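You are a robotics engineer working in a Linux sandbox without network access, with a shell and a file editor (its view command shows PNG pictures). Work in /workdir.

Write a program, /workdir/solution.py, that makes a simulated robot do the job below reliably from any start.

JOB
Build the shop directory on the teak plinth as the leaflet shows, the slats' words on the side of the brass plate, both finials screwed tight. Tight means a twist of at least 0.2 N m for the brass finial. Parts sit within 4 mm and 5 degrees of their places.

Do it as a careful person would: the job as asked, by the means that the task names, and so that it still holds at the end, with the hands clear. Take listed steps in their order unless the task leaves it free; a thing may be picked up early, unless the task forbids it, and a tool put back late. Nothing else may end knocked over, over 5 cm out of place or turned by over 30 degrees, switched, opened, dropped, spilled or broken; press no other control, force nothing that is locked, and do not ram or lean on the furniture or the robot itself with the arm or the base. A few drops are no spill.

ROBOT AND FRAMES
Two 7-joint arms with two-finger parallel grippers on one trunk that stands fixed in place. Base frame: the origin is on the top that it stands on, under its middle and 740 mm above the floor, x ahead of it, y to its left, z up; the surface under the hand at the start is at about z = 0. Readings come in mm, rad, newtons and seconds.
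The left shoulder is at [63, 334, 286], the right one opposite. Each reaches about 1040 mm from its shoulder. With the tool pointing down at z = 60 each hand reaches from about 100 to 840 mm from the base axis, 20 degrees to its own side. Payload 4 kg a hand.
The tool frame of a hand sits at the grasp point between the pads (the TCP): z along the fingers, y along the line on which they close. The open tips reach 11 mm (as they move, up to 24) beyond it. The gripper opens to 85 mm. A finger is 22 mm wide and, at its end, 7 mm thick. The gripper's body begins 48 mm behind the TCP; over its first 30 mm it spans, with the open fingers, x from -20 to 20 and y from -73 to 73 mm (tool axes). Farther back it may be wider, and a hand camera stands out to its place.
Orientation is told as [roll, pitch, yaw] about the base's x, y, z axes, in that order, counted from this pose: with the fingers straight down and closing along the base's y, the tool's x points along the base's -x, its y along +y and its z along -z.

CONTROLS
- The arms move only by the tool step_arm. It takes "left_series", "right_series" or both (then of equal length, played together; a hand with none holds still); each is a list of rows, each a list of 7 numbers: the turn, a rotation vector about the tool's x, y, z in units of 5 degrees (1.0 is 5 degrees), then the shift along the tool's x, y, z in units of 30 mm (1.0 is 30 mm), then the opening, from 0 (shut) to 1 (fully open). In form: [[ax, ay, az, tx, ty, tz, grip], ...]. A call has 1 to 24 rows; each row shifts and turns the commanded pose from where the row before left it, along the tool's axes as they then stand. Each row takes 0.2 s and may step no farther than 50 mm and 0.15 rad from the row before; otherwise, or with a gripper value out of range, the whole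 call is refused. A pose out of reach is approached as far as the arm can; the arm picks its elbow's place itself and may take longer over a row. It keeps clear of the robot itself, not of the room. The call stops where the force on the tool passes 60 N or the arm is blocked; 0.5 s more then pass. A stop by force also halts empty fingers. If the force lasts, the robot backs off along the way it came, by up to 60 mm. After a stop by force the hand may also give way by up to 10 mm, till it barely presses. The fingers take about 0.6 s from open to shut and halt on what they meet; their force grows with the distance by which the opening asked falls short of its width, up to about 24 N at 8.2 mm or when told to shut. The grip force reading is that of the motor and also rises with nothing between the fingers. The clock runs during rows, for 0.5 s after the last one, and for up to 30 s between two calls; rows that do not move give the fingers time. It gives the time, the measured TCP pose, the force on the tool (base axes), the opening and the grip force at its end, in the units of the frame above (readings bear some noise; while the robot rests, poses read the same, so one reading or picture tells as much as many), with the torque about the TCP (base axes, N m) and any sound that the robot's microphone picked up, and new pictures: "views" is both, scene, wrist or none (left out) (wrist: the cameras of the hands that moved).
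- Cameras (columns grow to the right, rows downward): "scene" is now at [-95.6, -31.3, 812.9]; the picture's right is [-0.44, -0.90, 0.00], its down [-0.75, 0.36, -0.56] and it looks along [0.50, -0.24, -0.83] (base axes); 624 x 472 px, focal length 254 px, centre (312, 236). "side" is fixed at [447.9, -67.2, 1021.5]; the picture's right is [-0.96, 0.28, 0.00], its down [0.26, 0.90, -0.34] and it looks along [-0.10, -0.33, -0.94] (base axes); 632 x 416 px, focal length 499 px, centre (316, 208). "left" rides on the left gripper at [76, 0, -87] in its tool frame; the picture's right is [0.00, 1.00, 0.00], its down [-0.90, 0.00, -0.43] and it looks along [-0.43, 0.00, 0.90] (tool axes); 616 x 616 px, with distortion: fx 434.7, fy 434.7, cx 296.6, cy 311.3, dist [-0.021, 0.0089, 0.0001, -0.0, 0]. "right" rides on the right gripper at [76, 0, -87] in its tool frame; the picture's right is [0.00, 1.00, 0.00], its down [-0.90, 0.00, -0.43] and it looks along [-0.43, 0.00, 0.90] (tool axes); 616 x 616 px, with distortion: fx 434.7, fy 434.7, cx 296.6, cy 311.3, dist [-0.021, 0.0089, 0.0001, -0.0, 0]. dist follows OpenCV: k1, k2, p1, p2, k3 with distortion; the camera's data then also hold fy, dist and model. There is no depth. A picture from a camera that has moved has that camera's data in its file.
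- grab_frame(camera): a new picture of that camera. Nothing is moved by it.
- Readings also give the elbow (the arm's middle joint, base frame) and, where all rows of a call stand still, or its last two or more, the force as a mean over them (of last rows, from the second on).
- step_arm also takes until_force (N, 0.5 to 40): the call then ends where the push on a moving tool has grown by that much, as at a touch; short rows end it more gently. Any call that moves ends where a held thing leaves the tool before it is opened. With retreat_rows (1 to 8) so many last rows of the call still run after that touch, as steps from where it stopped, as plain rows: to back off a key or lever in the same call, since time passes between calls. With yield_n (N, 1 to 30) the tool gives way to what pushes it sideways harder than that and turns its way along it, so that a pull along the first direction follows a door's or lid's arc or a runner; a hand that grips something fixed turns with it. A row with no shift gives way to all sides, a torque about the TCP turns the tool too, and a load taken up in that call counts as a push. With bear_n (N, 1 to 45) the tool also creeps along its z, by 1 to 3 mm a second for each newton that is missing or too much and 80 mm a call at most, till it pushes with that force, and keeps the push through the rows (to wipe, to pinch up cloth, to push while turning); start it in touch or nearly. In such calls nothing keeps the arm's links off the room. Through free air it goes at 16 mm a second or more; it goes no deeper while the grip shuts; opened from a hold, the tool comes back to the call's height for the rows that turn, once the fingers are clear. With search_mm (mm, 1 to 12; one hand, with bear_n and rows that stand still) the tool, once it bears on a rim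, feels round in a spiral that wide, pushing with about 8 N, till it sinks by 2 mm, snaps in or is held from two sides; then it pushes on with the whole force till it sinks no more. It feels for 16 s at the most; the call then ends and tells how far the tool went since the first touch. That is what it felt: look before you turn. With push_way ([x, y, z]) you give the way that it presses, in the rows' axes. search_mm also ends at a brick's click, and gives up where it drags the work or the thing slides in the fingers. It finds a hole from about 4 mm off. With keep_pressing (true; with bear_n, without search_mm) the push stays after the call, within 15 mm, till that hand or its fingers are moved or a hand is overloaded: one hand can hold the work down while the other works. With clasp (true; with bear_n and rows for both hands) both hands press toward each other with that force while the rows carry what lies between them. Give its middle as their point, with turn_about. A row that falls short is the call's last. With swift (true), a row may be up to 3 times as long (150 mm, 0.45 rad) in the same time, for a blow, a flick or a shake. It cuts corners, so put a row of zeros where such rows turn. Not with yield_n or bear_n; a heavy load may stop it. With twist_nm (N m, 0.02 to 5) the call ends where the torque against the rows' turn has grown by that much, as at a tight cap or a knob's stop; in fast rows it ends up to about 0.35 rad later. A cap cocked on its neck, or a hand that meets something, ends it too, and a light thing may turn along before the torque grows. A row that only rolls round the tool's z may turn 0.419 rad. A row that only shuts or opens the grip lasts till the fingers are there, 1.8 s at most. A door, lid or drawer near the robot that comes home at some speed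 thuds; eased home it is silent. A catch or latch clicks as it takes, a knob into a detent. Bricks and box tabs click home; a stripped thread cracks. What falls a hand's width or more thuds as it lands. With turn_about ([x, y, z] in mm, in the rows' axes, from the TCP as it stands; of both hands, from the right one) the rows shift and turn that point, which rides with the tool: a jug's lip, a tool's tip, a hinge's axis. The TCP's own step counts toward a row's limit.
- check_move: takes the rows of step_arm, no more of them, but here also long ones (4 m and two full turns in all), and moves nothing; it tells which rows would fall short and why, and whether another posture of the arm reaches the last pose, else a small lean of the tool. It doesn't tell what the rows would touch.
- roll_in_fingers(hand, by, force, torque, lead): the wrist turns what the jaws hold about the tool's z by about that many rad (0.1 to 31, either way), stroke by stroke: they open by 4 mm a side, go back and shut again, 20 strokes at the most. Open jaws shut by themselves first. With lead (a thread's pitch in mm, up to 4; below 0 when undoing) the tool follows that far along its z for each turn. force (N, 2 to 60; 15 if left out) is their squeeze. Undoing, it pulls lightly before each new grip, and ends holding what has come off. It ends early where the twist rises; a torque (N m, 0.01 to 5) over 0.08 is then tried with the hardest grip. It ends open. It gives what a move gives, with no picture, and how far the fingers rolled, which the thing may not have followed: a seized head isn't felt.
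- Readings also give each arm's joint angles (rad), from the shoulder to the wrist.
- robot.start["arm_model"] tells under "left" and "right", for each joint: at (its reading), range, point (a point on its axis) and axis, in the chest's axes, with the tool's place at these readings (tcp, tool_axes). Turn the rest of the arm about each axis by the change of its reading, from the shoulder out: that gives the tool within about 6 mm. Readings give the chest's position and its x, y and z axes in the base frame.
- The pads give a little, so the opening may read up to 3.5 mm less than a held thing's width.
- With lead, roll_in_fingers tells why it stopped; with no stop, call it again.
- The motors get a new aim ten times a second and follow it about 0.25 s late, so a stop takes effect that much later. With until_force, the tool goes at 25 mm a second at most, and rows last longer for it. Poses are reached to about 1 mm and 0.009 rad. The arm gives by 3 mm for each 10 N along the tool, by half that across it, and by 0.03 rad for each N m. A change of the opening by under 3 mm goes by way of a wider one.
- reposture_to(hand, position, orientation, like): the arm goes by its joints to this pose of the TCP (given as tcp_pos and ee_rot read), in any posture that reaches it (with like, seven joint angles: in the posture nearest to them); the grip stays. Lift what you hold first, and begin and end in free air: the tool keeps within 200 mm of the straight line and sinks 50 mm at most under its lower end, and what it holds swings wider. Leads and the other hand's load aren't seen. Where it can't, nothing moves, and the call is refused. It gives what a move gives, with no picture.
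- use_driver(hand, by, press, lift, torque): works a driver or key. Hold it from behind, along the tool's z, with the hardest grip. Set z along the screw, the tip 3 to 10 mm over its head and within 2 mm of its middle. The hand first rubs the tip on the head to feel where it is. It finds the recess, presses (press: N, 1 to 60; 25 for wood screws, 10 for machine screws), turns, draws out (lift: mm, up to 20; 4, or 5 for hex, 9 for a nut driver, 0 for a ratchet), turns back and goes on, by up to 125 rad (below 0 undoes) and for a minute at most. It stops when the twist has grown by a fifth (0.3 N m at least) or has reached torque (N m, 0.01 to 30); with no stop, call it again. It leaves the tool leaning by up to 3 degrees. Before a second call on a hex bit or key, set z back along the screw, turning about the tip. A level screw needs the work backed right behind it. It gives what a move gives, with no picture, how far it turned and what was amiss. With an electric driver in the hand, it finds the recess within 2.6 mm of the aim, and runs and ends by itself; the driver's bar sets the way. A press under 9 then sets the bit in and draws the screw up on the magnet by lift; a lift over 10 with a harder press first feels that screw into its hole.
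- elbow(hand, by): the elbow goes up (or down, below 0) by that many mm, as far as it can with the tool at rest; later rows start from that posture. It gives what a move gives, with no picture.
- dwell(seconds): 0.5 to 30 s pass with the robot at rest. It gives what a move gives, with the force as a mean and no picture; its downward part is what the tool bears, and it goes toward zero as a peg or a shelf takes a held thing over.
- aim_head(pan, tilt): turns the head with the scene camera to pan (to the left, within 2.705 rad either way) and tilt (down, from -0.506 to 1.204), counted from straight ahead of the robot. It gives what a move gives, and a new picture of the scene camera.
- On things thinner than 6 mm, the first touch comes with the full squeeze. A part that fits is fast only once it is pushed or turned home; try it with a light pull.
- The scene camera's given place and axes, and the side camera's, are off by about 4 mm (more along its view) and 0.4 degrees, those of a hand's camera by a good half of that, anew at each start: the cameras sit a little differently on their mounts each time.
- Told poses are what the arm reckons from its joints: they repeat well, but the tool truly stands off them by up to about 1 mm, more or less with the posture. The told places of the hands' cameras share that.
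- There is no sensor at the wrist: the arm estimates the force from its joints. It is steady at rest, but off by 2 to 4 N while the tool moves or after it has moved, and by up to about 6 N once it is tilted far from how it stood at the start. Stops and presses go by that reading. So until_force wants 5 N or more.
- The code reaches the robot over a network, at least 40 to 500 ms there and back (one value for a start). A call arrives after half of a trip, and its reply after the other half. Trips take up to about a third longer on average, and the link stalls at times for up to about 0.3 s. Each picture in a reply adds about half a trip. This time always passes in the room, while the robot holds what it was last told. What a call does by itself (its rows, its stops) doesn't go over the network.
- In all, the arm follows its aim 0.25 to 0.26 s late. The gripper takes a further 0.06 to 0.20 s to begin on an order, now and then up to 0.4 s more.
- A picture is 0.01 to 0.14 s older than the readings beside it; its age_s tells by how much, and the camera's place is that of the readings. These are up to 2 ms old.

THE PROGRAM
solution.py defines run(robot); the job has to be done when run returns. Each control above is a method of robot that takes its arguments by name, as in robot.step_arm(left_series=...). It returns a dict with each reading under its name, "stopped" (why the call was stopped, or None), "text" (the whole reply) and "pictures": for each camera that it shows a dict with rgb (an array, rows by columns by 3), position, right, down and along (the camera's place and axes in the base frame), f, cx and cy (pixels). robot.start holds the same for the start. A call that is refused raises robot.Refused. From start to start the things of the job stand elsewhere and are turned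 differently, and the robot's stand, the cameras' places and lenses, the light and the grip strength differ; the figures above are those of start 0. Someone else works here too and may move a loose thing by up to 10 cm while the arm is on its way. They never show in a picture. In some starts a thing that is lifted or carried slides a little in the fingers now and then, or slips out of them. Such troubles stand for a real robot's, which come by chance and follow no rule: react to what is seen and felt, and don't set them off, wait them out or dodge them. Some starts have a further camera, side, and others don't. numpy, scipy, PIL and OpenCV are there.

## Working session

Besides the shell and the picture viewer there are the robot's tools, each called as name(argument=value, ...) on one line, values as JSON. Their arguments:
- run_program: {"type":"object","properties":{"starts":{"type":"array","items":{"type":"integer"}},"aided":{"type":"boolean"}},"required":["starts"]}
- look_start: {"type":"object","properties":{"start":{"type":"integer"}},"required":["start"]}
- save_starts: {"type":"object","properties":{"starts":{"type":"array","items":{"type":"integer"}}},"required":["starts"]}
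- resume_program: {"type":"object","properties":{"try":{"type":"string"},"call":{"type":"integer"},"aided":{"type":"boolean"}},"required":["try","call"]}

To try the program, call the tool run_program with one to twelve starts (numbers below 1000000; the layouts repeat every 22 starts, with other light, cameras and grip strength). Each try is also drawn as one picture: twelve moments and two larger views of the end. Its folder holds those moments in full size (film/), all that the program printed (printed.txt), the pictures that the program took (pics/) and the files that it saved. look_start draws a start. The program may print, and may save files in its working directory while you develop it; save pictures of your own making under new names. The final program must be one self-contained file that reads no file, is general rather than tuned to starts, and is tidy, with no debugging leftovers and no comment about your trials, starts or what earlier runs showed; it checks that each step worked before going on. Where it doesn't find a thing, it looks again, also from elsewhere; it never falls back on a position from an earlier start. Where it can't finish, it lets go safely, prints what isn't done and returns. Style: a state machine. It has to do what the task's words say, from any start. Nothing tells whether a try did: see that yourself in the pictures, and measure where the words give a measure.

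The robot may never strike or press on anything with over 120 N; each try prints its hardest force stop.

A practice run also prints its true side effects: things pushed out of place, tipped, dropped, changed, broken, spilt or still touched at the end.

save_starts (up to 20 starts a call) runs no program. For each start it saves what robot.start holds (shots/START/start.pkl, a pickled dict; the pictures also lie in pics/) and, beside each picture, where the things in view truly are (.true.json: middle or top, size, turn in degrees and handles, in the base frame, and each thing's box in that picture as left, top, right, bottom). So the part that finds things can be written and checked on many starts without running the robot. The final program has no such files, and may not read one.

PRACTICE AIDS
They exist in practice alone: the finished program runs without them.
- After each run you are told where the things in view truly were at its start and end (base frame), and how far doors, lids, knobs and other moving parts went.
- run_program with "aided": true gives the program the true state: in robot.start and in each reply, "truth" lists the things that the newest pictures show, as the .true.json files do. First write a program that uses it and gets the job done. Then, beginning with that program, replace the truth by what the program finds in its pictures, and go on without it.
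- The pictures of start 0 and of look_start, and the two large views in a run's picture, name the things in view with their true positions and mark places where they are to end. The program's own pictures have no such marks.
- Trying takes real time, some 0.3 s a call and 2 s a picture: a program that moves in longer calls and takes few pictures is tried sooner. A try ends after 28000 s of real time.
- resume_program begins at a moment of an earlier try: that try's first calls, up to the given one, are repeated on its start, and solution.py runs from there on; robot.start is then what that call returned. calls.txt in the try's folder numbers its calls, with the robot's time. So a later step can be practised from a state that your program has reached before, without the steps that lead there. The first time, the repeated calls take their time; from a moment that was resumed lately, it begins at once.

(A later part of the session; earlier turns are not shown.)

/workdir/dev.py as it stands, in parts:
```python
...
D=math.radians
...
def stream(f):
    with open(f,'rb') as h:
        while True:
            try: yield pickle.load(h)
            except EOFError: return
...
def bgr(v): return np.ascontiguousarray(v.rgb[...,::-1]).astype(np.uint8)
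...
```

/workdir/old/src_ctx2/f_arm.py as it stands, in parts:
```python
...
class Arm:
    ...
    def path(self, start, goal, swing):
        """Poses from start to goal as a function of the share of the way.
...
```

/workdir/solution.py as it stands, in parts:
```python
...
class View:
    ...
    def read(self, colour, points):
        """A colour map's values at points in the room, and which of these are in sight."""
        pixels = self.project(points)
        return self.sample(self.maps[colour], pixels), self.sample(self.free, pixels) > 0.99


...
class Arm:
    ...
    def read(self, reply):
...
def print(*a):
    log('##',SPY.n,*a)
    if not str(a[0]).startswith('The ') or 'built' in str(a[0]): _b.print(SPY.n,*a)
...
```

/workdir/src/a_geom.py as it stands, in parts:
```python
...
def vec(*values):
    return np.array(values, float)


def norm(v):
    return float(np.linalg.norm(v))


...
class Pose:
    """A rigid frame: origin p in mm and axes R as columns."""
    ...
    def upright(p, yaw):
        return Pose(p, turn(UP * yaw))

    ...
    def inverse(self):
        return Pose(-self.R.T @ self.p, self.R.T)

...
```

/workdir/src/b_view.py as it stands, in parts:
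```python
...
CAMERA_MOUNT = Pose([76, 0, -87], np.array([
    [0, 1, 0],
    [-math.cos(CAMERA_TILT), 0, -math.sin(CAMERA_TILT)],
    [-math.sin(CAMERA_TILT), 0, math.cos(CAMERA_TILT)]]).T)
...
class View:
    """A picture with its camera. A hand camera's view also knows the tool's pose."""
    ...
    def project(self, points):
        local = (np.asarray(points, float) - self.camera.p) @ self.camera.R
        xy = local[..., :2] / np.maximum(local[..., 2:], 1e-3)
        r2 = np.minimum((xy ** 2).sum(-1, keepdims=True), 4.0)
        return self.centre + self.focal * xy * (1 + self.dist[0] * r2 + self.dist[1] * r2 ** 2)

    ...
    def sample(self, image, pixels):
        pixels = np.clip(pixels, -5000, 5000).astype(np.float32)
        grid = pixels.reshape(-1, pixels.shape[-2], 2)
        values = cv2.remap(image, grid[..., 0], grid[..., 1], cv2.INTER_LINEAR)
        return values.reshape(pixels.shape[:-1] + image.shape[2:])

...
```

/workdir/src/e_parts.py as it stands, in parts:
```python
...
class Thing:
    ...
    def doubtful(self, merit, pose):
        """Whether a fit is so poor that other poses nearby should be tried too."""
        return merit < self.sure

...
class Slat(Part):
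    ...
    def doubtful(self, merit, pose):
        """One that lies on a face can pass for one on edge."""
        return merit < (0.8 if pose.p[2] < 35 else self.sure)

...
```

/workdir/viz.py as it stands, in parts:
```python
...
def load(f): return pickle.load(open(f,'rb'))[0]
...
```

```bash
cd /workdir && cat src/*.py > solution.py && python -m py_compile solution.py && python - <<'E'
import ast,re,collections
s=open('solution.py').read();t=ast.parse(s)
words=collections.Counter(re.findall(r'[A-Za-z_]\w*',s))
defs=set()
for n in ast.walk(t):
    if isinstance(n,(ast.FunctionDef,ast.ClassDef)): defs.add(n.name)
    elif isinstance(n,ast.Name) and isinstance(n.ctx,ast.Store): defs.add(n.id)
    elif isinstance(n,ast.Attribute) and isinstance(n.ctx,ast.Store): defs.add(n.attr)
    elif isinstance(n,ast.alias): defs.add((n.asname or n.name).split('.')[0])
    elif isinstance(n,ast.arg): defs.add(n.arg)
print('once:',[d for d in defs if words[d]<2])
print('long:',[i for i,l in enumerate(s.split('\n'),1) if len(l)>120],len(s.split('\n')))
print(re.findall(r'.*\b(?:open\(|pickle|truth|debug|trial |start \d|log\().*',s))
E
sed -n 1,40p solution.py; cp solution.py old/clean_039.py; rm -rf old/src_039; cp -r src old/src_039
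```

```text
once: ['__add__', 'on_regrasp', 'on_leave', 'on_find_plinth', 'on_plan', 'on_locate', 'on_fit', 'on_choose', 'on_screw', '__matmul__', 'on_take_stock', 'on_recover']
long: [] 2404
['    level = np.log(cv2.GaussianBlur(rgb, (0, 0), 0.9) + 4)', '        self.tone = cv2.GaussianBlur(np.log(self.rgb + 20), (0, 0), 0.6)', '                    trial = pose.turned(sign * move[3:], pose.p).shifted(sign * move[:3])', '        fits = (self.fit_in_hand(views, trial, (4, 3, 2, 2)) for trial in trials[:8])']
"""Builds the shop directory on the teak plinth: two posts, six slats, the top rail and two finials.

The hand cameras survey the table, which gives a height map for the arms' ways and a rough place for each part.
The state machine in Job then takes the parts in the leaflet's order: it looks at one closely, regrasps it if the
right hand cannot fit it from where it lies, fits it, and looks again to see that it sits in its place.
Lengths are in mm and angles in rad, in the robot's base frame unless said otherwise.
"""

import contextlib
import copy
import enum
import functools
import itertools
import math

import cv2
import numpy as np
from scipy.ndimage import maximum_filter1d
from scipy.spatial.distance import cdist
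from scipy.spatial.transform import Rotation

# ---------------------------------------------------------------- geometry

UP = np.array([0.0, 0.0, 1.0])
TOOL_DOWN = np.diag([-1.0, 1.0, -1.0])


def vec(*values):
    return np.array(values, float)


def norm(v):
    return float(np.linalg.norm(v))


def unit(v):
    return np.asarray(v, float) / norm(v)


def wrap(angle, period=2 * math.pi):
```

run_program(starts=[80028,80023,80017,80021,80022,80024,80026,80027,80030,80031,80034,80035])

```text
start 80028: the program ran to its end; ended at 1981 s after 945 calls; force stops 0; side effects: none; picture: runs/039_start80028/film.png
truly, at the start (base frame, mm): teak plinth middle [36.0, -528.0, 20.0], turned -79.0 degrees; top rail middle [-160.0, -716.0, 7.0], turned -93.0 degrees; grooved post middle [167.0, -806.0, 112.0], turned -96.0 degrees; grooved post middle [158.0, -885.0, 112.0], turned -96.0 degrees; name slat middle [-9.0, -175.0, 21.0], turned -94.0 degrees; name slat middle [-93.0, -169.0, 21.0], turned -94.0 degrees; name slat middle [116.0, -183.0, 21.0], turned -94.0 degrees; name slat middle [32.0, -178.0, 21.0], turned -94.0 degrees; name slat middle [-51.0, -172.0, 21.0], turned -94.0 degrees; name slat middle [74.0, -180.0, 21.0], turned -94.0 degrees; brass finial middle [15.0, -769.0, 12.0], turned -127.0 degrees; brass finial middle [37.0, -833.0, 12.0], turned -111.0 degrees; directory leaflet middle [326.0, -498.0, 133.0], turned -106.0 degrees; reflective tape roll middle [410.0, -20.0, 13.0], turned -90.0 degrees
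truly, at the end (base frame, mm): teak plinth middle [36.0, -528.0, 20.0], turned -79.0 degrees; top rail middle [36.0, -529.0, 203.0], turned -79.0 degrees; grooved post middle [21.0, -450.0, 115.0], turned -79.0 degrees; grooved post middle [51.0, -606.0, 115.0], turned 100.0 degrees; name slat middle [36.0, -528.0, 52.0], turned -79.0 degrees; name slat middle [36.0, -528.0, 78.0], turned -79.0 degrees; name slat middle [36.0, -528.0, 104.0], turned -79.0 degrees; name slat middle [36.0, -528.0, 130.0], turned -79.0 degrees; name slat middle [36.0, -528.0, 156.0], turned -79.0 degrees; name slat middle [36.0, -528.0, 182.0], turned -79.0 degrees; brass finial middle [51.0, -609.0, 222.0], turned -52.0 degrees; brass finial middle [21.0, -447.0, 222.0], turned -52.0 degrees; directory leaflet middle [326.0, -498.0, 133.0], turned -106.0 degrees
The first post is in place.
The second post is in place.
Trouble: the blue slat slipped out of the fingers.
The blue slat is in place.
The yellow slat is in place.
The green slat is in place.
Trouble: the white slat slipped out of the fingers.
The white slat is in place.
The red slat is in place.
The black slat is in place.
Trouble: the top rail slipped out of the fingers.
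The top rail is in place.
Trouble: the first finial did not screw on (the arm was blocked (arm near the robot's body); the commanded pose is now the measured one).
The first finial is in place.
The second finial is in place.
The directory is built.

start 80023: the program ran to its end; ended at 1486 s after 761 calls; force stops 0; side effects: none; picture: runs/039_start80023/film.png
truly, at the start (base frame, mm): teak plinth middle [315.0, -363.0, 20.0], turned -16.0 degrees; top rail middle [509.0, -632.0, 7.0], turned -32.0 degrees; grooved post middle [604.0, -456.0, 112.0], turned -73.0 degrees; grooved post middle [628.0, -532.0, 112.0], turned -73.0 degrees; name slat middle [163.0, -67.0, 21.0], turned -39.0 degrees; name slat middle [110.0, -132.0, 21.0], turned -39.0 degrees; name slat middle [243.0, 30.0, 21.0], turned -39.0 degrees; name slat middle [190.0, -35.0, 21.0], turned -39.0 degrees; name slat middle [137.0, -100.0, 21.0], turned -39.0 degrees; name slat middle [217.0, -2.0, 21.0], turned -39.0 degrees; brass finial middle [363.0, -567.0, 12.0], turned -39.0 degrees; brass finial middle [600.0, -616.0, 12.0], turned -38.0 degrees; directory leaflet middle [498.0, -162.0, 133.0], turned -40.0 degrees; post holder middle [616.0, -494.0, 16.0], turned -73.0 degrees
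truly, at the end (base frame, mm): teak plinth middle [315.0, -363.0, 20.0], turned -16.0 degrees; top rail middle [315.0, -363.0, 203.0], turned -15.0 degrees; grooved post middle [240.0, -341.0, 115.0], turned -17.0 degrees; grooved post middle [391.0, -384.0, 115.0], turned 163.0 degrees; name slat middle [316.0, -363.0, 52.0], turned -16.0 degrees; name slat middle [315.0, -363.0, 78.0], turned -16.0 degrees; name slat middle [315.0, -363.0, 104.0], turned -16.0 degrees; name slat middle [315.0, -363.0, 130.0], turned -16.0 degrees; name slat middle [315.0, -363.0, 156.0], turned -16.0 degrees; name slat middle [315.0, -363.0, 182.0], turned -16.0 degrees; brass finial middle [237.0, -340.0, 222.0], turned 78.0 degrees; brass finial middle [394.0, -385.0, 222.0], turned 89.0 degrees
The first post is in place.
The second post is in place.
The blue slat is in place.
The yellow slat is in place.
The green slat is in place.
The white slat is in place.
The red slat is in place.
The black slat is in place.
The top rail is in place.
The first finial is in place.
The second finial is in place.
The directory is built.

start 80017: the program ran to its end; ended at 1649 s after 732 calls; force stops 0; side effects: none; picture: runs/039_start80017/film.png
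truly, at the start (base frame, mm): teak plinth middle [315.0, -387.0, 20.0], turned -43.0 degrees; top rail middle [383.0, -616.0, 7.0], turned -41.0 degrees; grooved post middle [542.0, -515.0, 112.0], turned -26.0 degrees; grooved post middle [614.0, -550.0, 112.0], turned -26.0 degrees; name slat middle [65.0, -139.0, 21.0], turned -39.0 degrees; name slat middle [12.0, -204.0, 21.0], turned -39.0 degrees; name slat middle [145.0, -42.0, 21.0], turned -39.0 degrees; name slat middle [92.0, -107.0, 21.0], turned -39.0 degrees; name slat middle [39.0, -172.0, 21.0], turned -39.0 degrees; name slat middle [119.0, -74.0, 21.0], turned -39.0 degrees; brass finial middle [452.0, -549.0, 12.0], turned -59.0 degrees; brass finial middle [503.0, -606.0, 12.0], turned -67.0 degrees; directory leaflet middle [595.0, -202.0, 133.0], turned -49.0 degrees; post holder middle [578.0, -532.0, 16.0], turned -26.0 degrees
truly, at the end (base frame, mm): teak plinth middle [315.0, -387.0, 20.0], turned -43.0 degrees; top rail middle [315.0, -386.0, 203.0], turned -43.0 degrees; grooved post middle [258.0, -332.0, 115.0], turned -44.0 degrees; grooved post middle [373.0, -441.0, 115.0], turned 135.0 degrees; name slat middle [315.0, -387.0, 52.0], turned -43.0 degrees; name slat middle [315.0, -387.0, 78.0], turned -43.0 degrees; name slat middle [315.0, -387.0, 104.0], turned -43.0 degrees; name slat middle [315.0, -387.0, 130.0], turned -43.0 degrees; name slat middle [315.0, -386.0, 156.0], turned -43.0 degrees; name slat middle [315.0, -386.0, 182.0], turned -43.0 degrees; brass finial middle [256.0, -330.0, 222.0], turned 83.0 degrees; brass finial middle [375.0, -443.0, 222.0], turned 24.0 degrees; post holder middle [578.0, -532.0, 16.0], turned -26.0 degrees
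The first post is in place.
The second post is in place.
The blue slat is in place.
The yellow slat is in place.
The green slat is in place.
The white slat is in place.
The red slat is in place.
The black slat is in place.
The top rail is in place.
The first finial is in place.
The second finial is in place.
The directory is built.

start 80021: the program ran to its end; ended at 1718 s after 700 calls; force stops 0; side effects: none; picture: runs/039_start80021/film.png
truly, at the start (base frame, mm): teak plinth middle [387.0, -417.0, 20.0], turned -40.0 degrees; top rail middle [467.0, -657.0, 7.0], turned -42.0 degrees; grooved post middle [631.0, -566.0, 112.0], turned -47.0 degrees; grooved post middle [685.0, -624.0, 112.0], turned -47.0 degrees; name slat middle [82.0, -122.0, 21.0], turned -43.0 degrees; name slat middle [24.0, -184.0, 21.0], turned -43.0 degrees; name slat middle [168.0, -31.0, 21.0], turned -43.0 degrees; name slat middle [111.0, -92.0, 21.0], turned -43.0 degrees; name slat middle [53.0, -153.0, 21.0], turned -43.0 degrees; name slat middle [139.0, -61.0, 21.0], turned -43.0 degrees; brass finial middle [349.0, -561.0, 12.0], turned -42.0 degrees; brass finial middle [587.0, -508.0, 12.0], turned -41.0 degrees; directory leaflet middle [597.0, -235.0, 133.0], turned -49.0 degrees; post holder middle [658.0, -595.0, 16.0], turned -47.0 degrees
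truly, at the end (base frame, mm): teak plinth middle [387.0, -417.0, 20.0], turned -40.0 degrees; top rail middle [388.0, -417.0, 203.0], turned -40.0 degrees; grooved post middle [327.0, -366.0, 115.0], turned -40.0 degrees; grooved post middle [448.0, -467.0, 115.0], turned 139.0 degrees; name slat middle [388.0, -417.0, 52.0], turned -39.0 degrees; name slat middle [388.0, -417.0, 78.0], turned -40.0 degrees; name slat middle [387.0, -417.0, 104.0], turned -39.0 degrees; name slat middle [387.0, -417.0, 130.0], turned -39.0 degrees; name slat middle [387.0, -417.0, 156.0], turned -40.0 degrees; name slat middle [387.0, -417.0, 182.0], turned -40.0 degrees; brass finial middle [324.0, -365.0, 222.0], turned 83.0 degrees; brass finial middle [451.0, -469.0, 222.0], turned 25.0 degrees
The first post is in place.
The second post is in place.
The blue slat is in place.
The yellow slat is in place.
The green slat is in place.
The white slat is in place.
The red slat is in place.
The black slat is in place.
The top rail is in place.
The first finial is in place.
The second finial is in place.
The directory is built.

start 80022: the program ran to its end; ended at 1588 s after 755 calls; force stops 0; side effects: none; picture: runs/039_start80022/film.png
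truly, at the start (base frame, mm): teak plinth middle [354.0, -377.0, 20.0], turned -38.0 degrees; top rail middle [413.0, -608.0, 7.0], turned -34.0 degrees; grooved post middle [595.0, -533.0, 112.0], turned -62.0 degrees; grooved post middle [633.0, -603.0, 112.0], turned -62.0 degrees; name slat middle [147.0, -94.0, 21.0], turned -39.0 degrees; name slat middle [94.0, -159.0, 21.0], turned -39.0 degrees; name slat middle [227.0, 4.0, 21.0], turned -39.0 degrees; name slat middle [174.0, -61.0, 21.0], turned -39.0 degrees; name slat middle [121.0, -126.0, 21.0], turned -39.0 degrees; name slat middle [200.0, -29.0, 21.0], turned -39.0 degrees; brass finial middle [469.0, -527.0, 12.0], turned -26.0 degrees; brass finial middle [543.0, -630.0, 12.0], turned -65.0 degrees; directory leaflet middle [518.0, -173.0, 133.0], turned -60.0 degrees; post holder middle [614.0, -568.0, 16.0], turned -62.0 degrees
truly, at the end (base frame, mm): teak plinth middle [354.0, -377.0, 20.0], turned -38.0 degrees; top rail middle [353.0, -376.0, 203.0], turned -38.0 degrees; grooved post middle [292.0, -328.0, 115.0], turned -38.0 degrees; grooved post middle [416.0, -425.0, 115.0], turned 141.0 degrees; name slat middle [354.0, -376.0, 52.0], turned -38.0 degrees; name slat middle [354.0, -376.0, 78.0], turned -38.0 degrees; name slat middle [354.0, -377.0, 104.0], turned -38.0 degrees; name slat middle [354.0, -376.0, 130.0], turned -38.0 degrees; name slat middle [354.0, -376.0, 156.0], turned -38.0 degrees; name slat middle [354.0, -376.0, 182.0], turned -38.0 degrees; brass finial middle [290.0, -326.0, 222.0], turned 85.0 degrees; brass finial middle [419.0, -427.0, 222.0], turned 28.0 degrees; post holder middle [614.0, -568.0, 16.0], turned -62.0 degrees
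The first post is in place.
The second post is in place.
The blue slat is in place.
The yellow slat is in place.
The green slat is in place.
Trouble: the white slat slipped out of the fingers.
The white slat is in place.
The red slat is in place.
The black slat is in place.
The top rail is in place.
The first finial is in place.
The second finial is in place.
The directory is built.

start 80024: the program ran to its end; ended at 1566 s after 666 calls; force stops 0; side effects: none; picture: runs/039_start80024/film.png
truly, at the start (base frame, mm): teak plinth middle [369.0, -368.0, 20.0], turned -55.0 degrees; top rail middle [430.0, -602.0, 7.0], turned -38.0 degrees; grooved post middle [625.0, -490.0, 112.0], turned -30.0 degrees; grooved post middle [694.0, -530.0, 112.0], turned -30.0 degrees; name slat middle [178.0, -99.0, 21.0], turned -38.0 degrees; name slat middle [126.0, -165.0, 21.0], turned -38.0 degrees; name slat middle [256.0, 1.0, 21.0], turned -38.0 degrees; name slat middle [204.0, -65.0, 21.0], turned -38.0 degrees; name slat middle [152.0, -132.0, 21.0], turned -38.0 degrees; name slat middle [230.0, -32.0, 21.0], turned -38.0 degrees; brass finial middle [526.0, -547.0, 12.0], turned -8.0 degrees; brass finial middle [605.0, -578.0, 12.0], turned -69.0 degrees; directory leaflet middle [557.0, -171.0, 133.0], turned -44.0 degrees; post holder middle [659.0, -510.0, 16.0], turned -30.0 degrees; slat holder middle [191.0, -82.0, 9.0], turned -38.0 degrees
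truly, at the end (base frame, mm): teak plinth middle [369.0, -368.0, 20.0], turned -55.0 degrees; top rail middle [369.0, -367.0, 203.0], turned -55.0 degrees; grooved post middle [324.0, -303.0, 115.0], turned -56.0 degrees; grooved post middle [414.0, -433.0, 115.0], turned 124.0 degrees; name slat middle [369.0, -368.0, 52.0], turned -55.0 degrees; name slat middle [369.0, -368.0, 78.0], turned -55.0 degrees; name slat middle [369.0, -368.0, 104.0], turned -55.0 degrees; name slat middle [369.0, -368.0, 130.0], turned -55.0 degrees; name slat middle [369.0, -368.0, 156.0], turned -55.0 degrees; name slat middle [369.0, -368.0, 182.0], turned -55.0 degrees; brass finial middle [322.0, -301.0, 222.0], turned 111.0 degrees; brass finial middle [416.0, -435.0, 222.0], turned 44.0 degrees
The first post is in place.
The second post is in place.
The blue slat is in place.
The yellow slat is in place.
The green slat is in place.
The white slat is in place.
The red slat is in place.
The black slat is in place.
The top rail is in place.
The first finial is in place.
The second finial is in place.
The directory is built.

start 80026: the program ran to its end; ended at 1424 s after 706 calls; force stops 0; side effects: none; picture: runs/039_start80026/film.png
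truly, at the start (base frame, mm): teak plinth middle [322.0, -392.0, 20.0], turned -72.0 degrees; top rail middle [504.0, -678.0, 7.0], turned -51.0 degrees; grooved post middle [672.0, -453.0, 112.0], turned -65.0 degrees; grooved post middle [706.0, -525.0, 112.0], turned -65.0 degrees; name slat middle [107.0, -110.0, 21.0], turned -39.0 degrees; name slat middle [53.0, -175.0, 21.0], turned -39.0 degrees; name slat middle [187.0, -13.0, 21.0], turned -39.0 degrees; name slat middle [133.0, -78.0, 21.0], turned -39.0 degrees; name slat middle [80.0, -143.0, 21.0], turned -39.0 degrees; name slat middle [160.0, -45.0, 21.0], turned -39.0 degrees; brass finial middle [489.0, -464.0, 12.0], turned -30.0 degrees; brass finial middle [544.0, -499.0, 12.0], turned -15.0 degrees; directory leaflet middle [517.0, -160.0, 133.0], turned -48.0 degrees; post holder middle [689.0, -489.0, 16.0], turned -65.0 degrees
truly, at the end (base frame, mm): teak plinth middle [323.0, -392.0, 20.0], turned -72.0 degrees; top rail middle [322.0, -392.0, 203.0], turned -73.0 degrees; grooved post middle [299.0, -317.0, 115.0], turned -73.0 degrees; grooved post middle [347.0, -467.0, 115.0], turned 107.0 degrees; name slat middle [323.0, -392.0, 52.0], turned -72.0 degrees; name slat middle [323.0, -392.0, 78.0], turned -72.0 degrees; name slat middle [323.0, -392.0, 104.0], turned -72.0 degrees; name slat middle [323.0, -392.0, 130.0], turned -72.0 degrees; name slat middle [323.0, -392.0, 156.0], turned -72.0 degrees; name slat middle [323.0, -392.0, 182.0], turned -72.0 degrees; brass finial middle [348.0, -470.0, 222.0], turned 53.0 degrees; brass finial middle [298.0, -314.0, 222.0], turned 83.0 degrees
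The first post is in place.
The second post is in place.
The blue slat is in place.
The yellow slat is in place.
The green slat is in place.
The white slat is in place.
The red slat is in place.
The black slat is in place.
The top rail is in place.
The first finial is in place.
The second finial is in place.
The directory is built.

start 80027: the program ran to its end; ended at 1362 s after 630 calls; force stops 0; side effects: none; picture: runs/039_start80027/film.png
truly, at the start (base frame, mm): teak plinth middle [359.0, -393.0, 20.0], turned -38.0 degrees; top rail middle [476.0, -646.0, 7.0], turned -34.0 degrees; grooved post middle [643.0, -514.0, 112.0], turned -30.0 degrees; grooved post middle [712.0, -554.0, 112.0], turned -30.0 degrees; name slat middle [171.0, -95.0, 21.0], turned -12.0 degrees; name slat middle [153.0, -177.0, 21.0], turned -12.0 degrees; name slat middle [197.0, 28.0, 21.0], turned -12.0 degrees; name slat middle [180.0, -54.0, 21.0], turned -12.0 degrees; name slat middle [162.0, -136.0, 21.0], turned -12.0 degrees; name slat middle [189.0, -13.0, 21.0], turned -12.0 degrees; brass finial middle [545.0, -555.0, 12.0], turned -18.0 degrees; brass finial middle [620.0, -623.0, 12.0], turned -33.0 degrees; directory leaflet middle [607.0, -194.0, 133.0], turned -41.0 degrees
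truly, at the end (base frame, mm): teak plinth middle [359.0, -393.0, 20.0], turned -38.0 degrees; top rail middle [359.0, -392.0, 203.0], turned -37.0 degrees; grooved post middle [297.0, -344.0, 115.0], turned -38.0 degrees; grooved post middle [422.0, -441.0, 115.0], turned 141.0 degrees; name slat middle [359.0, -393.0, 52.0], turned -37.0 degrees; name slat middle [359.0, -393.0, 78.0], turned -38.0 degrees; name slat middle [360.0, -393.0, 104.0], turned -37.0 degrees; name slat middle [359.0, -393.0, 130.0], turned -37.0 degrees; name slat middle [359.0, -393.0, 156.0], turned -38.0 degrees; name slat middle [359.0, -393.0, 182.0], turned -37.0 degrees; brass finial middle [294.0, -342.0, 222.0], turned 89.0 degrees; brass finial middle [424.0, -443.0, 222.0], turned 64.0 degrees
The first post is in place.
The second post is in place.
The blue slat is in place.
The yellow slat is in place.
The green slat is in place.
The white slat is in place.
The red slat is in place.
The black slat is in place.
The top rail is in place.
The first finial is in place.
The second finial is in place.
The directory is built.

start 80030: the program ran to its end; ended at 1352 s after 633 calls; force stops 0; side effects: none; picture: runs/039_start80030/film.png
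truly, at the start (base frame, mm): teak plinth middle [358.0, -370.0, 20.0], turned -32.0 degrees; top rail middle [354.0, -659.0, 7.0], turned -50.0 degrees; grooved post middle [553.0, -457.0, 112.0], turned -17.0 degrees; grooved post middle [630.0, -480.0, 112.0], turned -17.0 degrees; name slat middle [162.0, -67.0, 21.0], turned -33.0 degrees; name slat middle [115.0, -137.0, 21.0], turned -33.0 degrees; name slat middle [231.0, 38.0, 21.0], turned -33.0 degrees; name slat middle [185.0, -32.0, 21.0], turned -33.0 degrees; name slat middle [139.0, -102.0, 21.0], turned -33.0 degrees; name slat middle [208.0, 3.0, 21.0], turned -33.0 degrees; brass finial middle [491.0, -520.0, 12.0], turned -68.0 degrees; brass finial middle [496.0, -606.0, 12.0], turned -59.0 degrees; post holder middle [592.0, -468.0, 16.0], turned -17.0 degrees; directory leaflet middle [614.0, -182.0, 133.0], turned -51.0 degrees
truly, at the end (base frame, mm): teak plinth middle [358.0, -370.0, 20.0], turned -32.0 degrees; top rail middle [358.0, -369.0, 203.0], turned -32.0 degrees; grooved post middle [291.0, -327.0, 115.0], turned -33.0 degrees; grooved post middle [425.0, -412.0, 115.0], turned 147.0 degrees; name slat middle [358.0, -370.0, 52.0], turned -32.0 degrees; name slat middle [358.0, -370.0, 78.0], turned -32.0 degrees; name slat middle [358.0, -369.0, 104.0], turned -32.0 degrees; name slat middle [358.0, -369.0, 130.0], turned -32.0 degrees; name slat middle [358.0, -369.0, 156.0], turned -32.0 degrees; name slat middle [358.0, -369.0, 182.0], turned -32.0 degrees; brass finial middle [289.0, -325.0, 222.0], turned 8.0 degrees; brass finial middle [428.0, -413.0, 222.0], turned 34.0 degrees
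The first post is in place.
The second post is in place.
The blue slat is in place.
The yellow slat is in place.
The green slat is in place.
The white slat is in place.
The red slat is in place.
The black slat is in place.
The top rail is in place.
The first finial is in place.
The second finial is in place.
The directory is built.

start 80031: the program ran to its end; ended at 1375 s after 627 calls; force stops 0; side effects: none; picture: runs/039_start80031/film.png
truly, at the start (base frame, mm): teak plinth middle [389.0, -372.0, 20.0], turned -13.0 degrees; top rail middle [347.0, -623.0, 7.0], turned -50.0 degrees; grooved post middle [627.0, -448.0, 112.0], turned -75.0 degrees; grooved post middle [648.0, -525.0, 112.0], turned -75.0 degrees; name slat middle [150.0, -98.0, 21.0], turned -31.0 degrees; name slat middle [107.0, -170.0, 21.0], turned -31.0 degrees; name slat middle [214.0, 10.0, 21.0], turned -31.0 degrees; name slat middle [171.0, -62.0, 21.0], turned -31.0 degrees; name slat middle [128.0, -134.0, 21.0], turned -31.0 degrees; name slat middle [193.0, -26.0, 21.0], turned -31.0 degrees; brass finial middle [523.0, -529.0, 12.0], turned -11.0 degrees; brass finial middle [613.0, -641.0, 12.0], turned -71.0 degrees; directory leaflet middle [610.0, -179.0, 133.0], turned -46.0 degrees; post holder middle [638.0, -487.0, 16.0], turned -75.0 degrees
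truly, at the end (base frame, mm): teak plinth middle [389.0, -372.0, 20.0], turned -13.0 degrees; top rail middle [388.0, -371.0, 203.0], turned -13.0 degrees; grooved post middle [312.0, -354.0, 115.0], turned -13.0 degrees; grooved post middle [466.0, -389.0, 115.0], turned 166.0 degrees; name slat middle [389.0, -372.0, 52.0], turned -13.0 degrees; name slat middle [389.0, -372.0, 78.0], turned -13.0 degrees; name slat middle [389.0, -372.0, 104.0], turned -13.0 degrees; name slat middle [389.0, -372.0, 130.0], turned -13.0 degrees; name slat middle [389.0, -372.0, 156.0], turned -13.0 degrees; name slat middle [389.0, -372.0, 182.0], turned -13.0 degrees; brass finial middle [309.0, -353.0, 222.0], turned 86.0 degrees; brass finial middle [469.0, -390.0, 222.0], turned 57.0 degrees
The first post is in place.
The second post is in place.
The blue slat is in place.
The yellow slat is in place.
The green slat is in place.
The white slat is in place.
The red slat is in place.
The black slat is in place.
The top rail is in place.
The first finial is in place.
The second finial is in place.
The directory is built.

start 80034: the program ran to its end; ended at 1364 s after 639 calls; force stops 0; side effects: none; picture: runs/039_start80034/film.png
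truly, at the start (base frame, mm): teak plinth middle [313.0, -387.0, 20.0], turned -37.0 degrees; top rail middle [458.0, -648.0, 7.0], turned -53.0 degrees; grooved post middle [518.0, -475.0, 112.0], turned -44.0 degrees; grooved post middle [576.0, -530.0, 112.0], turned -44.0 degrees; name slat middle [180.0, -142.0, 21.0], turned -11.0 degrees; name slat middle [164.0, -224.0, 21.0], turned -11.0 degrees; name slat middle [206.0, -18.0, 21.0], turned -11.0 degrees; name slat middle [189.0, -100.0, 21.0], turned -11.0 degrees; name slat middle [172.0, -183.0, 21.0], turned -11.0 degrees; name slat middle [197.0, -59.0, 21.0], turned -11.0 degrees; brass finial middle [493.0, -582.0, 12.0], turned -71.0 degrees; brass finial middle [530.0, -633.0, 12.0], turned -50.0 degrees; post holder middle [547.0, -503.0, 16.0], turned -44.0 degrees; directory leaflet middle [562.0, -139.0, 133.0], turned -45.0 degrees
truly, at the end (base frame, mm): teak plinth middle [313.0, -387.0, 20.0], turned -37.0 degrees; top rail middle [313.0, -387.0, 203.0], turned -36.0 degrees; grooved post middle [250.0, -339.0, 115.0], turned -37.0 degrees; grooved post middle [376.0, -434.0, 115.0], turned 142.0 degrees; name slat middle [313.0, -387.0, 52.0], turned -37.0 degrees; name slat middle [313.0, -387.0, 78.0], turned -37.0 degrees; name slat middle [313.0, -387.0, 104.0], turned -37.0 degrees; name slat middle [313.0, -387.0, 130.0], turned -37.0 degrees; name slat middle [313.0, -387.0, 156.0], turned -37.0 degrees; name slat middle [313.0, -387.0, 182.0], turned -37.0 degrees; brass finial middle [248.0, -338.0, 222.0], turned 65.0 degrees; brass finial middle [379.0, -436.0, 222.0], turned 34.0 degrees; post holder middle [547.0, -503.0, 16.0], turned -44.0 degrees
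The first post is in place.
The second post is in place.
The blue slat is in place.
The yellow slat is in place.
The green slat is in place.
The white slat is in place.
The red slat is in place.
The black slat is in place.
The top rail is in place.
The first finial is in place.
The second finial is in place.
The directory is built.

start 80035: the program ran to its end; ended at 1445 s after 666 calls; force stops 0; side effects: none; picture: runs/039_start80035/film.png
truly, at the start (base frame, mm): teak plinth middle [326.0, -346.0, 20.0], turned -42.0 degrees; top rail middle [387.0, -637.0, 7.0], turned -48.0 degrees; grooved post middle [529.0, -462.0, 112.0], turned -40.0 degrees; grooved post middle [590.0, -513.0, 112.0], turned -40.0 degrees; name slat middle [127.0, -106.0, 21.0], turned -37.0 degrees; name slat middle [77.0, -174.0, 21.0], turned -37.0 degrees; name slat middle [202.0, -5.0, 21.0], turned -37.0 degrees; name slat middle [152.0, -73.0, 21.0], turned -37.0 degrees; name slat middle [102.0, -140.0, 21.0], turned -37.0 degrees; name slat middle [177.0, -39.0, 21.0], turned -37.0 degrees; brass finial middle [452.0, -552.0, 12.0], turned -44.0 degrees; brass finial middle [510.0, -613.0, 12.0], turned -39.0 degrees; directory leaflet middle [515.0, -175.0, 133.0], turned -43.0 degrees; post holder middle [560.0, -487.0, 16.0], turned -40.0 degrees
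truly, at the end (base frame, mm): teak plinth middle [326.0, -346.0, 20.0], turned -42.0 degrees; top rail middle [326.0, -345.0, 203.0], turned -42.0 degrees; grooved post middle [268.0, -292.0, 115.0], turned -43.0 degrees; grooved post middle [385.0, -399.0, 115.0], turned 137.0 degrees; name slat middle [326.0, -346.0, 52.0], turned -42.0 degrees; name slat middle [326.0, -345.0, 78.0], turned -42.0 degrees; name slat middle [326.0, -345.0, 104.0], turned -42.0 degrees; name slat middle [326.0, -345.0, 130.0], turned -42.0 degrees; name slat middle [326.0, -345.0, 156.0], turned -42.0 degrees; name slat middle [326.0, -345.0, 182.0], turned -42.0 degrees; brass finial middle [387.0, -401.0, 222.0], turned 33.0 degrees; brass finial middle [266.0, -290.0, 222.0], turned 95.0 degrees; post holder middle [560.0, -487.0, 16.0], turned -40.0 degrees
The first post is in place.
The second post is in place.
The blue slat is in place.
The yellow slat is in place.
The green slat is in place.
The white slat is in place.
The red slat is in place.
The black slat is in place.
The top rail is in place.
The first finial is in place.
The second finial is in place.
The directory is built.
```

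```bash
cd /workdir; cat t71.py; python t71.py 039; ls runs/039_start80028; grep -h -i -c "leant\|blocked\|crack" runs/039_*/calls.txt; grep -i "leant\|blocked\|crack\|thud" runs/039_*/calls.txt | cut -c1-260 | head -30; tail -3 runs/039_start80028/calls.txt | cut -c1-300
```

```text
# front of the finished stack, rectified, from a clean run's own pictures; plinth poses by layout (true, from the replies)
from dev import *
import json,os
PL={}
for r in glob.glob('runs/02[89]_*'):
    t=[t for d in itertools.islice(stream(r+'/views.pkl'),8) for t in d['truth'] if t['name']=='teak plinth'][0];PL[int(r.split('start')[1])%22]=Pose.upright(t['centre'],D(t['yaw']))
tiles=[]
for r in sorted(glob.glob('runs/%s_*'%sys.argv[1])):
    s=int(r.split('start')[1]);P=PL[s%22];best=None
    g=P@box(range(-70,71,10),[-3],range(20,176,10))
    for f in sorted(glob.glob(r+'/pics/*_right.json'),key=lambda f:int(os.path.basename(f).split('_')[0])):
        c=json.load(open(f));e=P.inverse()@np.array(c['position'])
        if e[1]<-90 and abs(e[0])<110 and 290<e[2]<420:
            v=View(dict(c,rgb=cv2.imread(f[:-4]+'png')[...,::-1]),CAMERA_MOUNT,85.2)
            if (v.sample(v.free,v.project(g))>.99).mean()>.85 and norm(v.project(P@vec(0,0,162))-v.centre)<120: best=v,f
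    x,z=np.meshgrid(np.arange(-100,100,.66),np.arange(185,-75,-.66))
    y=np.where(z>19.5,-3,np.maximum(-55,z-22.5));zz=np.where(z>19.5,z,np.minimum(19.5,z+52))
    im=best[0].sample(bgr(best[0]),best[0].project(P@np.stack([x,y,zz],-1))) if best else np.zeros((*x.shape,3),np.uint8)
    cv2.putText(im,str(s),(3,16),0,.6,(0,255,255),2);tiles.append(im)
while len(tiles)%6: tiles.append(tiles[0]*0)
cv2.imwrite('tmp/a.png',np.vstack([np.hstack(tiles[k:k+6]) for k in range(0,len(tiles),6)]))
calls.txt
film
film.png
pics
printed.txt
solution.py
0
0
0
0
0
0
0
0
0
0
0
0
943 1977.5 s reposture_to
944 1977.6 s check_move
945 1980.7 s step_arm
```

View /workdir/tmp/a.png

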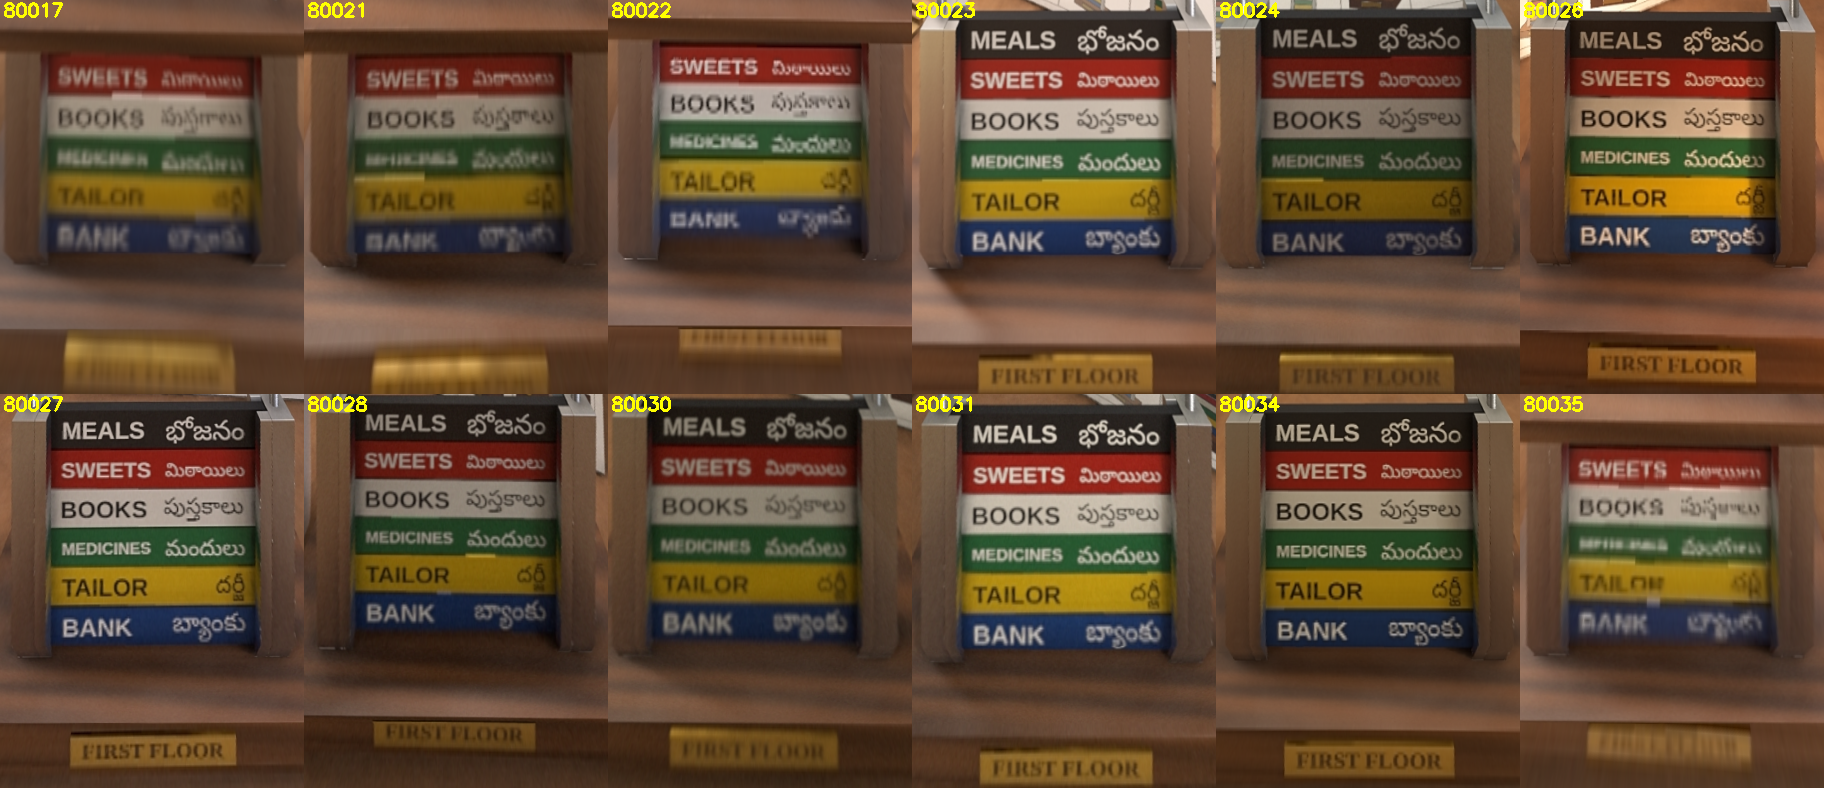

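```bash
cd /workdir && cat > t81.py <<'E'
# the black slat's front, from any picture after it was fitted that has a free line of sight
from dev import *
import json,os
PL={}
for r in glob.glob('runs/02[89]_*'):
    t=[t for d in itertools.islice(stream(r+'/views.pkl'),8) for t in d['truth'] if t['name']=='teak plinth'][0];PL[int(r.split('start')[1])%22]=Pose.upright(t['centre'],D(t['yaw']))
rows=[]
for s in map(int,sys.argv[2:]):
    r='runs/%s_start%d'%(sys.argv[1],s);P=PL[s%22];tiles=[]
    for f in sorted(glob.glob(r+'/pics/*_right.json'),key=lambda f:int(os.path.basename(f).split('_')[0])):
        c=json.load(open(f));e=P.inverse()@np.array(c['position'])
        if e[1]<-70 and abs(e[0])<160 and 230<e[2]<450:
            v=View(dict(c,rgb=cv2.imread(f[:-4]+'png')[...,::-1]),CAMERA_MOUNT,85.2)
            if norm(v.project(P@vec(0,0,162))-v.centre)<260:
                x,z=np.meshgrid(np.arange(-90,90,.6),np.arange(200,90,-.6))
                im=v.sample(bgr(v),v.project(P@np.stack([x,0*x-3,z],-1)));cv2.putText(im,'%d %s'%(s,os.path.basename(f)[:4]),(3,14),0,.5,(0,255,255),1);tiles.append(im)
    tiles=tiles[-5:];rows.append(np.hstack(tiles+[tiles[0]*0]*(5-len(tiles))))
cv2.imwrite('tmp/a.png',np.vstack(rows))
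E
python t81.py 039 80017 80021 80022 80035; grep -n "SCREW" runs/028_start234/log.txt | head; awk '/== SCREW/{f=1} f{print; n++} n>48{exit}' runs/028_start234/log.txt | cut -c1-220; grep -c roll_in runs/039_*/calls.txt; grep -n -B3 -A8 roll_in runs/039_start80028/calls.txt | head -90; cat runs/032_start70018/printed.txt
```

```text
876:== SCREW call 710 t=1160 cpu=27 first finial
926:== SCREW call 746 t=1316 cpu=28 first finial
1028:== SCREW call 809 t=1554 cpu=30 second finial
== SCREW call 710 t=1160 cpu=27 first finial
   TEXT 711 fingers rolled: 3.822
   TEXT 711 strokes: 3
   el 711 roll right tcp [  21. -446.  242.] roll18 elbow [  92. -166.  672.] swivel -2 [-103.  -23.    4.  136.    1.   68.   17.]
   rolled 711 [  21.  -446.2  242.2] 39.2 [-0.1 -0.5 -0. ]
   el 712 step right tcp [  21. -447.  238.] roll103 elbow [  13. -155.  665.] swivel -16 [-77. -26.  18. 137.   8.  68.  87.]
   TEXT 713 right hand out of reach, approached as far as the arm can: row 1
   el 713 elbo right tcp [  21. -447.  239.] roll103 elbow [  73. -162.  671.] swivel -5 [-96. -24.   7. 137.   3.  67.  99.]
   TEXT 714 fingers rolled: 3.595
   TEXT 714 strokes: 3
   el 714 roll right tcp [  21. -447.  238.] roll76 elbow [  53. -159.  670.] swivel -8 [-89. -24.  10. 137.   5.  67.  68.]
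   rolled 714 [  21.  -447.1  238.5] 39.7 [-0.1 -0.3 -0. ]
   el 715 step right tcp [  20. -447.  239.] roll103 elbow [  24. -156.  667.] swivel -14 [-80. -25.  16. 137.   7.  68.  89.]
   TEXT 716 right hand out of reach, approached as far as the arm can: row 1
   el 716 elbo right tcp [  21. -447.  239.] roll103 elbow [ 105. -171.  673.] swivel 1 [-108.  -23.    1.  136.    0.   67.  105.]
   TEXT 717 fingers rolled: 3.595
   TEXT 717 strokes: 3
   el 717 roll right tcp [  20. -447.  238.] roll16 elbow [  91. -165.  672.] swivel -2 [-103.  -24.    3.  137.    2.   66.   16.]
   rolled 717 [  20.5 -446.6  237.9] 39.7 [-0.2 -0.4  0. ]
   el 718 step right tcp [  21. -447.  239.] roll104 elbow [  12. -155.  666.] swivel -17 [-76. -26.  18. 137.   8.  68.  87.]
   TEXT 719 right hand out of reach, approached as far as the arm can: row 1
   el 719 elbo right tcp [  21. -447.  239.] roll104 elbow [  60. -160.  671.] swivel -8 [-92. -24.  10. 137.   4.  67.  97.]
   TEXT 720 fingers rolled: 3.613
   TEXT 720 strokes: 3
   el 720 roll right tcp [  21. -448.  248.] roll73 elbow [  66. -158.  670.] swivel -7 [-94. -24.   9. 135.   3.  69.  67.]
   rolled 720 [  20.7 -447.8  248.1] 85.1 [-0.3 -0.2 -0. ]
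   TEXT 721 right hand out of reach, approached as far as the arm can: row 1 (row 1: the arm would meet the robot's body; short by 5.0 mm and 0.017 rad)
   el 721 step right tcp [  20. -447.  244.] roll73 elbow [  65. -159.  670.] swivel -7 [-93. -24.   9. 136.   4.  68.  67.]
## 721 Trouble: the right arm did not get where it should (it fell short).
== RECOVER call 721 t=1286 cpu=27 first finial
   el 722 step left tcp [160. 219. 470.] roll0 elbow [-33. 447. 679.] swivel -0 [ 49. -21.   1.  92.   0. 108.   1.]
   el 723 step right tcp [  20. -447.  244.] roll73 elbow [  65. -159.  670.] swivel -7 [-93. -24.   9. 136.   4.  68.  67.]
== FIND_PLINTH call 723 t=1287 cpu=27 first finial
   el 726 step right tcp [ -47. -546.  237.] roll-18 elbow [  53. -334.  707.] swivel 0 [-104.    1.   15.  120.   -2.   66.  -15.]
   el 728 step right tcp [ -33. -540.  235.] roll-48 elbow [  57. -319.  706.] swivel -1 [-105.   -2.   18.  123.   -6.   64.  -44.]
   el 729 repo right tcp [ -33. -540.  235.] roll-48 elbow [  57. -319.  706.] swivel -1 [-105.   -2.   18.  123.   -6.   64.  -44.]
   view 97 call 730 right [ -32.8 -540.5  234.9] lean9 roll-48
   el 731 repo right tcp [ -33. -540.  235.] roll-48 elbow [  57. -319.  706.] swivel -1 [-105.   -2.   18.  123.   -6.   64.  -44.]
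   el 734 step right tcp [  67. -512.  250.] roll42 elbow [  40. -268.  701.] swivel 0 [-77.  -9.   1. 127.   7.  69.  41.]
   el 736 step right tcp [ 104. -515.  235.] roll72 elbow [  24. -266.  700.] swivel 1 [-65. -10.  -2. 130.   9.  62.  69.]
   view 98 call 737 right [ 104.1 -514.7  235.1] lean9 roll72
  fit plinth [  35.3 -527.9   19.5] y-79.3 t0.0 +z m0.74 from [  35.8 -527.7   19.5] y-79.6 t0.0 +z TRUE d[-0.7  0.1 -0.5] y-79 t0
== CHOOSE call 737 t=1306 cpu=27 first finial
== LOCATE call 737 t=1306 cpu=27 first finial
   el 740 step right tcp [  29. -434.  291.] roll-11 elbow [  94. -168.  673.] swivel -2 [-104.  -23.    4.  127.    0.   82.  -11.]
   el 742 step right tcp [  29. -433.  292.] roll-13 elbow [  96. -166.  672.] swivel -2 [-104.  -23.    4.  127.    0.   83.  -13.]
   view 99 call 743 right [  28.8 -432.9  291.6] lean6 roll-13
   el 745 step right tcp [  36. -467.  377.] roll38 elbow [  34. -179.  678.] swivel -4 [-82. -21.   5. 110.   5.  96.  36.]
   view 100 call 746 right [  36.2 -467.1  376.9] lean6 roll38
runs/039_start80017/calls.txt:22
runs/039_start80021/calls.txt:22
runs/039_start80022/calls.txt:22
runs/039_start80023/calls.txt:22
runs/039_start80024/calls.txt:22
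runs/039_start80026/calls.txt:22
runs/039_start80027/calls.txt:22
runs/039_start80028/calls.txt:22
runs/039_start80030/calls.txt:22
runs/039_start80031/calls.txt:22
runs/039_start80034/calls.txt:22
runs/039_start80035/calls.txt:22
800-800 1405.1 s step_arm
801-801 1406.1 s step_arm
802-802 1408.8 s step_arm
803:803 1426.5 s roll_in_fingers
804-804 1430.4 s step_arm
805-805 1431.9 s elbow
806:806 1452.3 s roll_in_fingers
807-807 1456.2 s step_arm
808-808 1457.8 s elbow
809:809 1477.8 s roll_in_fingers
810-810 1481.6 s step_arm
811-811 1483.3 s elbow
812:812 1503.2 s roll_in_fingers
813-813 1507.0 s step_arm
814-814 1508.7 s elbow
815:815 1527.5 s roll_in_fingers
816-816 1531.3 s step_arm
817-817 1532.8 s elbow
818:818 1554.1 s roll_in_fingers
819-819 1558.0 s step_arm
820-820 1559.4 s elbow
821:821 1573.9 s roll_in_fingers
822-822 1574.9 s step_arm
823-823 1576.8 s step_arm
824-824 1577.6 s step_arm
825-825 1578.6 s step_arm
826-826 1579.9 s step_arm
827-827 1581.2 s elbow
828-828 1581.3 s check_move
829-829 1581.5 s check_move
--
853-853 1617.2 s step_arm
854-854 1618.5 s elbow
855-855 1622.0 s step_arm
856:856 1643.3 s roll_in_fingers
857-857 1648.1 s step_arm
858-858 1649.7 s elbow
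859:859 1668.5 s roll_in_fingers
860-860 1672.7 s step_arm
861-861 1674.3 s elbow
862:862 1694.4 s roll_in_fingers
863-863 1698.3 s step_arm
864-864 1699.2 s elbow
865:865 1724.1 s roll_in_fingers
866-866 1725.2 s step_arm
867-867 1727.0 s step_arm
868-868 1728.2 s step_arm
869-869 1729.2 s elbow
870-870 1729.3 s check_move
871-871 1732.2 s step_arm
872-872 1732.3 s grab_frame
873-873 1732.6 s check_move
--
904-904 1781.3 s step_arm
905-905 1782.3 s step_arm
906-906 1785.0 s step_arm
907:907 1794.6 s roll_in_fingers
908-908 1799.3 s step_arm
909:909 1809.2 s roll_in_fingers
910-910 1813.9 s step_arm
911:911 1823.8 s roll_in_fingers
912-912 1828.5 s step_arm
913:913 1838.4 s roll_in_fingers
914-914 1843.1 s step_arm
915:915 1853.0 s roll_in_fingers
916-916 1857.7 s step_arm
917:917 1867.6 s roll_in_fingers
918-918 1872.3 s step_arm
919:919 1881.9 s roll_in_fingers
920-920 1886.6 s step_arm
921:921 1896.5 s roll_in_fingers
922-922 1901.2 s step_arm
923:923 1911.1 s roll_in_fingers
924-924 1915.8 s step_arm
925:925 1925.7 s roll_in_fingers
926-926 1930.3 s step_arm
927:927 1954.4 s roll_in_fingers
928-928 1955.9 s step_arm
929-929 1957.7 s step_arm
930-930 1959.0 s step_arm
931-931 1961.3 s reposture_to
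932-932 1961.5 s check_move
933-933 1964.9 s step_arm
934-934 1966.0 s reposture_to
935-935 1966.2 s grab_frame
The first post is in place.
The second post is in place.
The blue slat is in place.
The yellow slat is in place.
The green slat is in place.
The white slat is in place.
The red slat is in place.
Trouble: the black slat slipped out of the fingers.
The black slat is in place.
The top rail is in place.
Trouble: the first finial did not screw on (the arm was blocked (arm near the robot's body); the commanded pose is now the measured one).
The first finial is in place.
The second finial is in place.
The directory is built.
```

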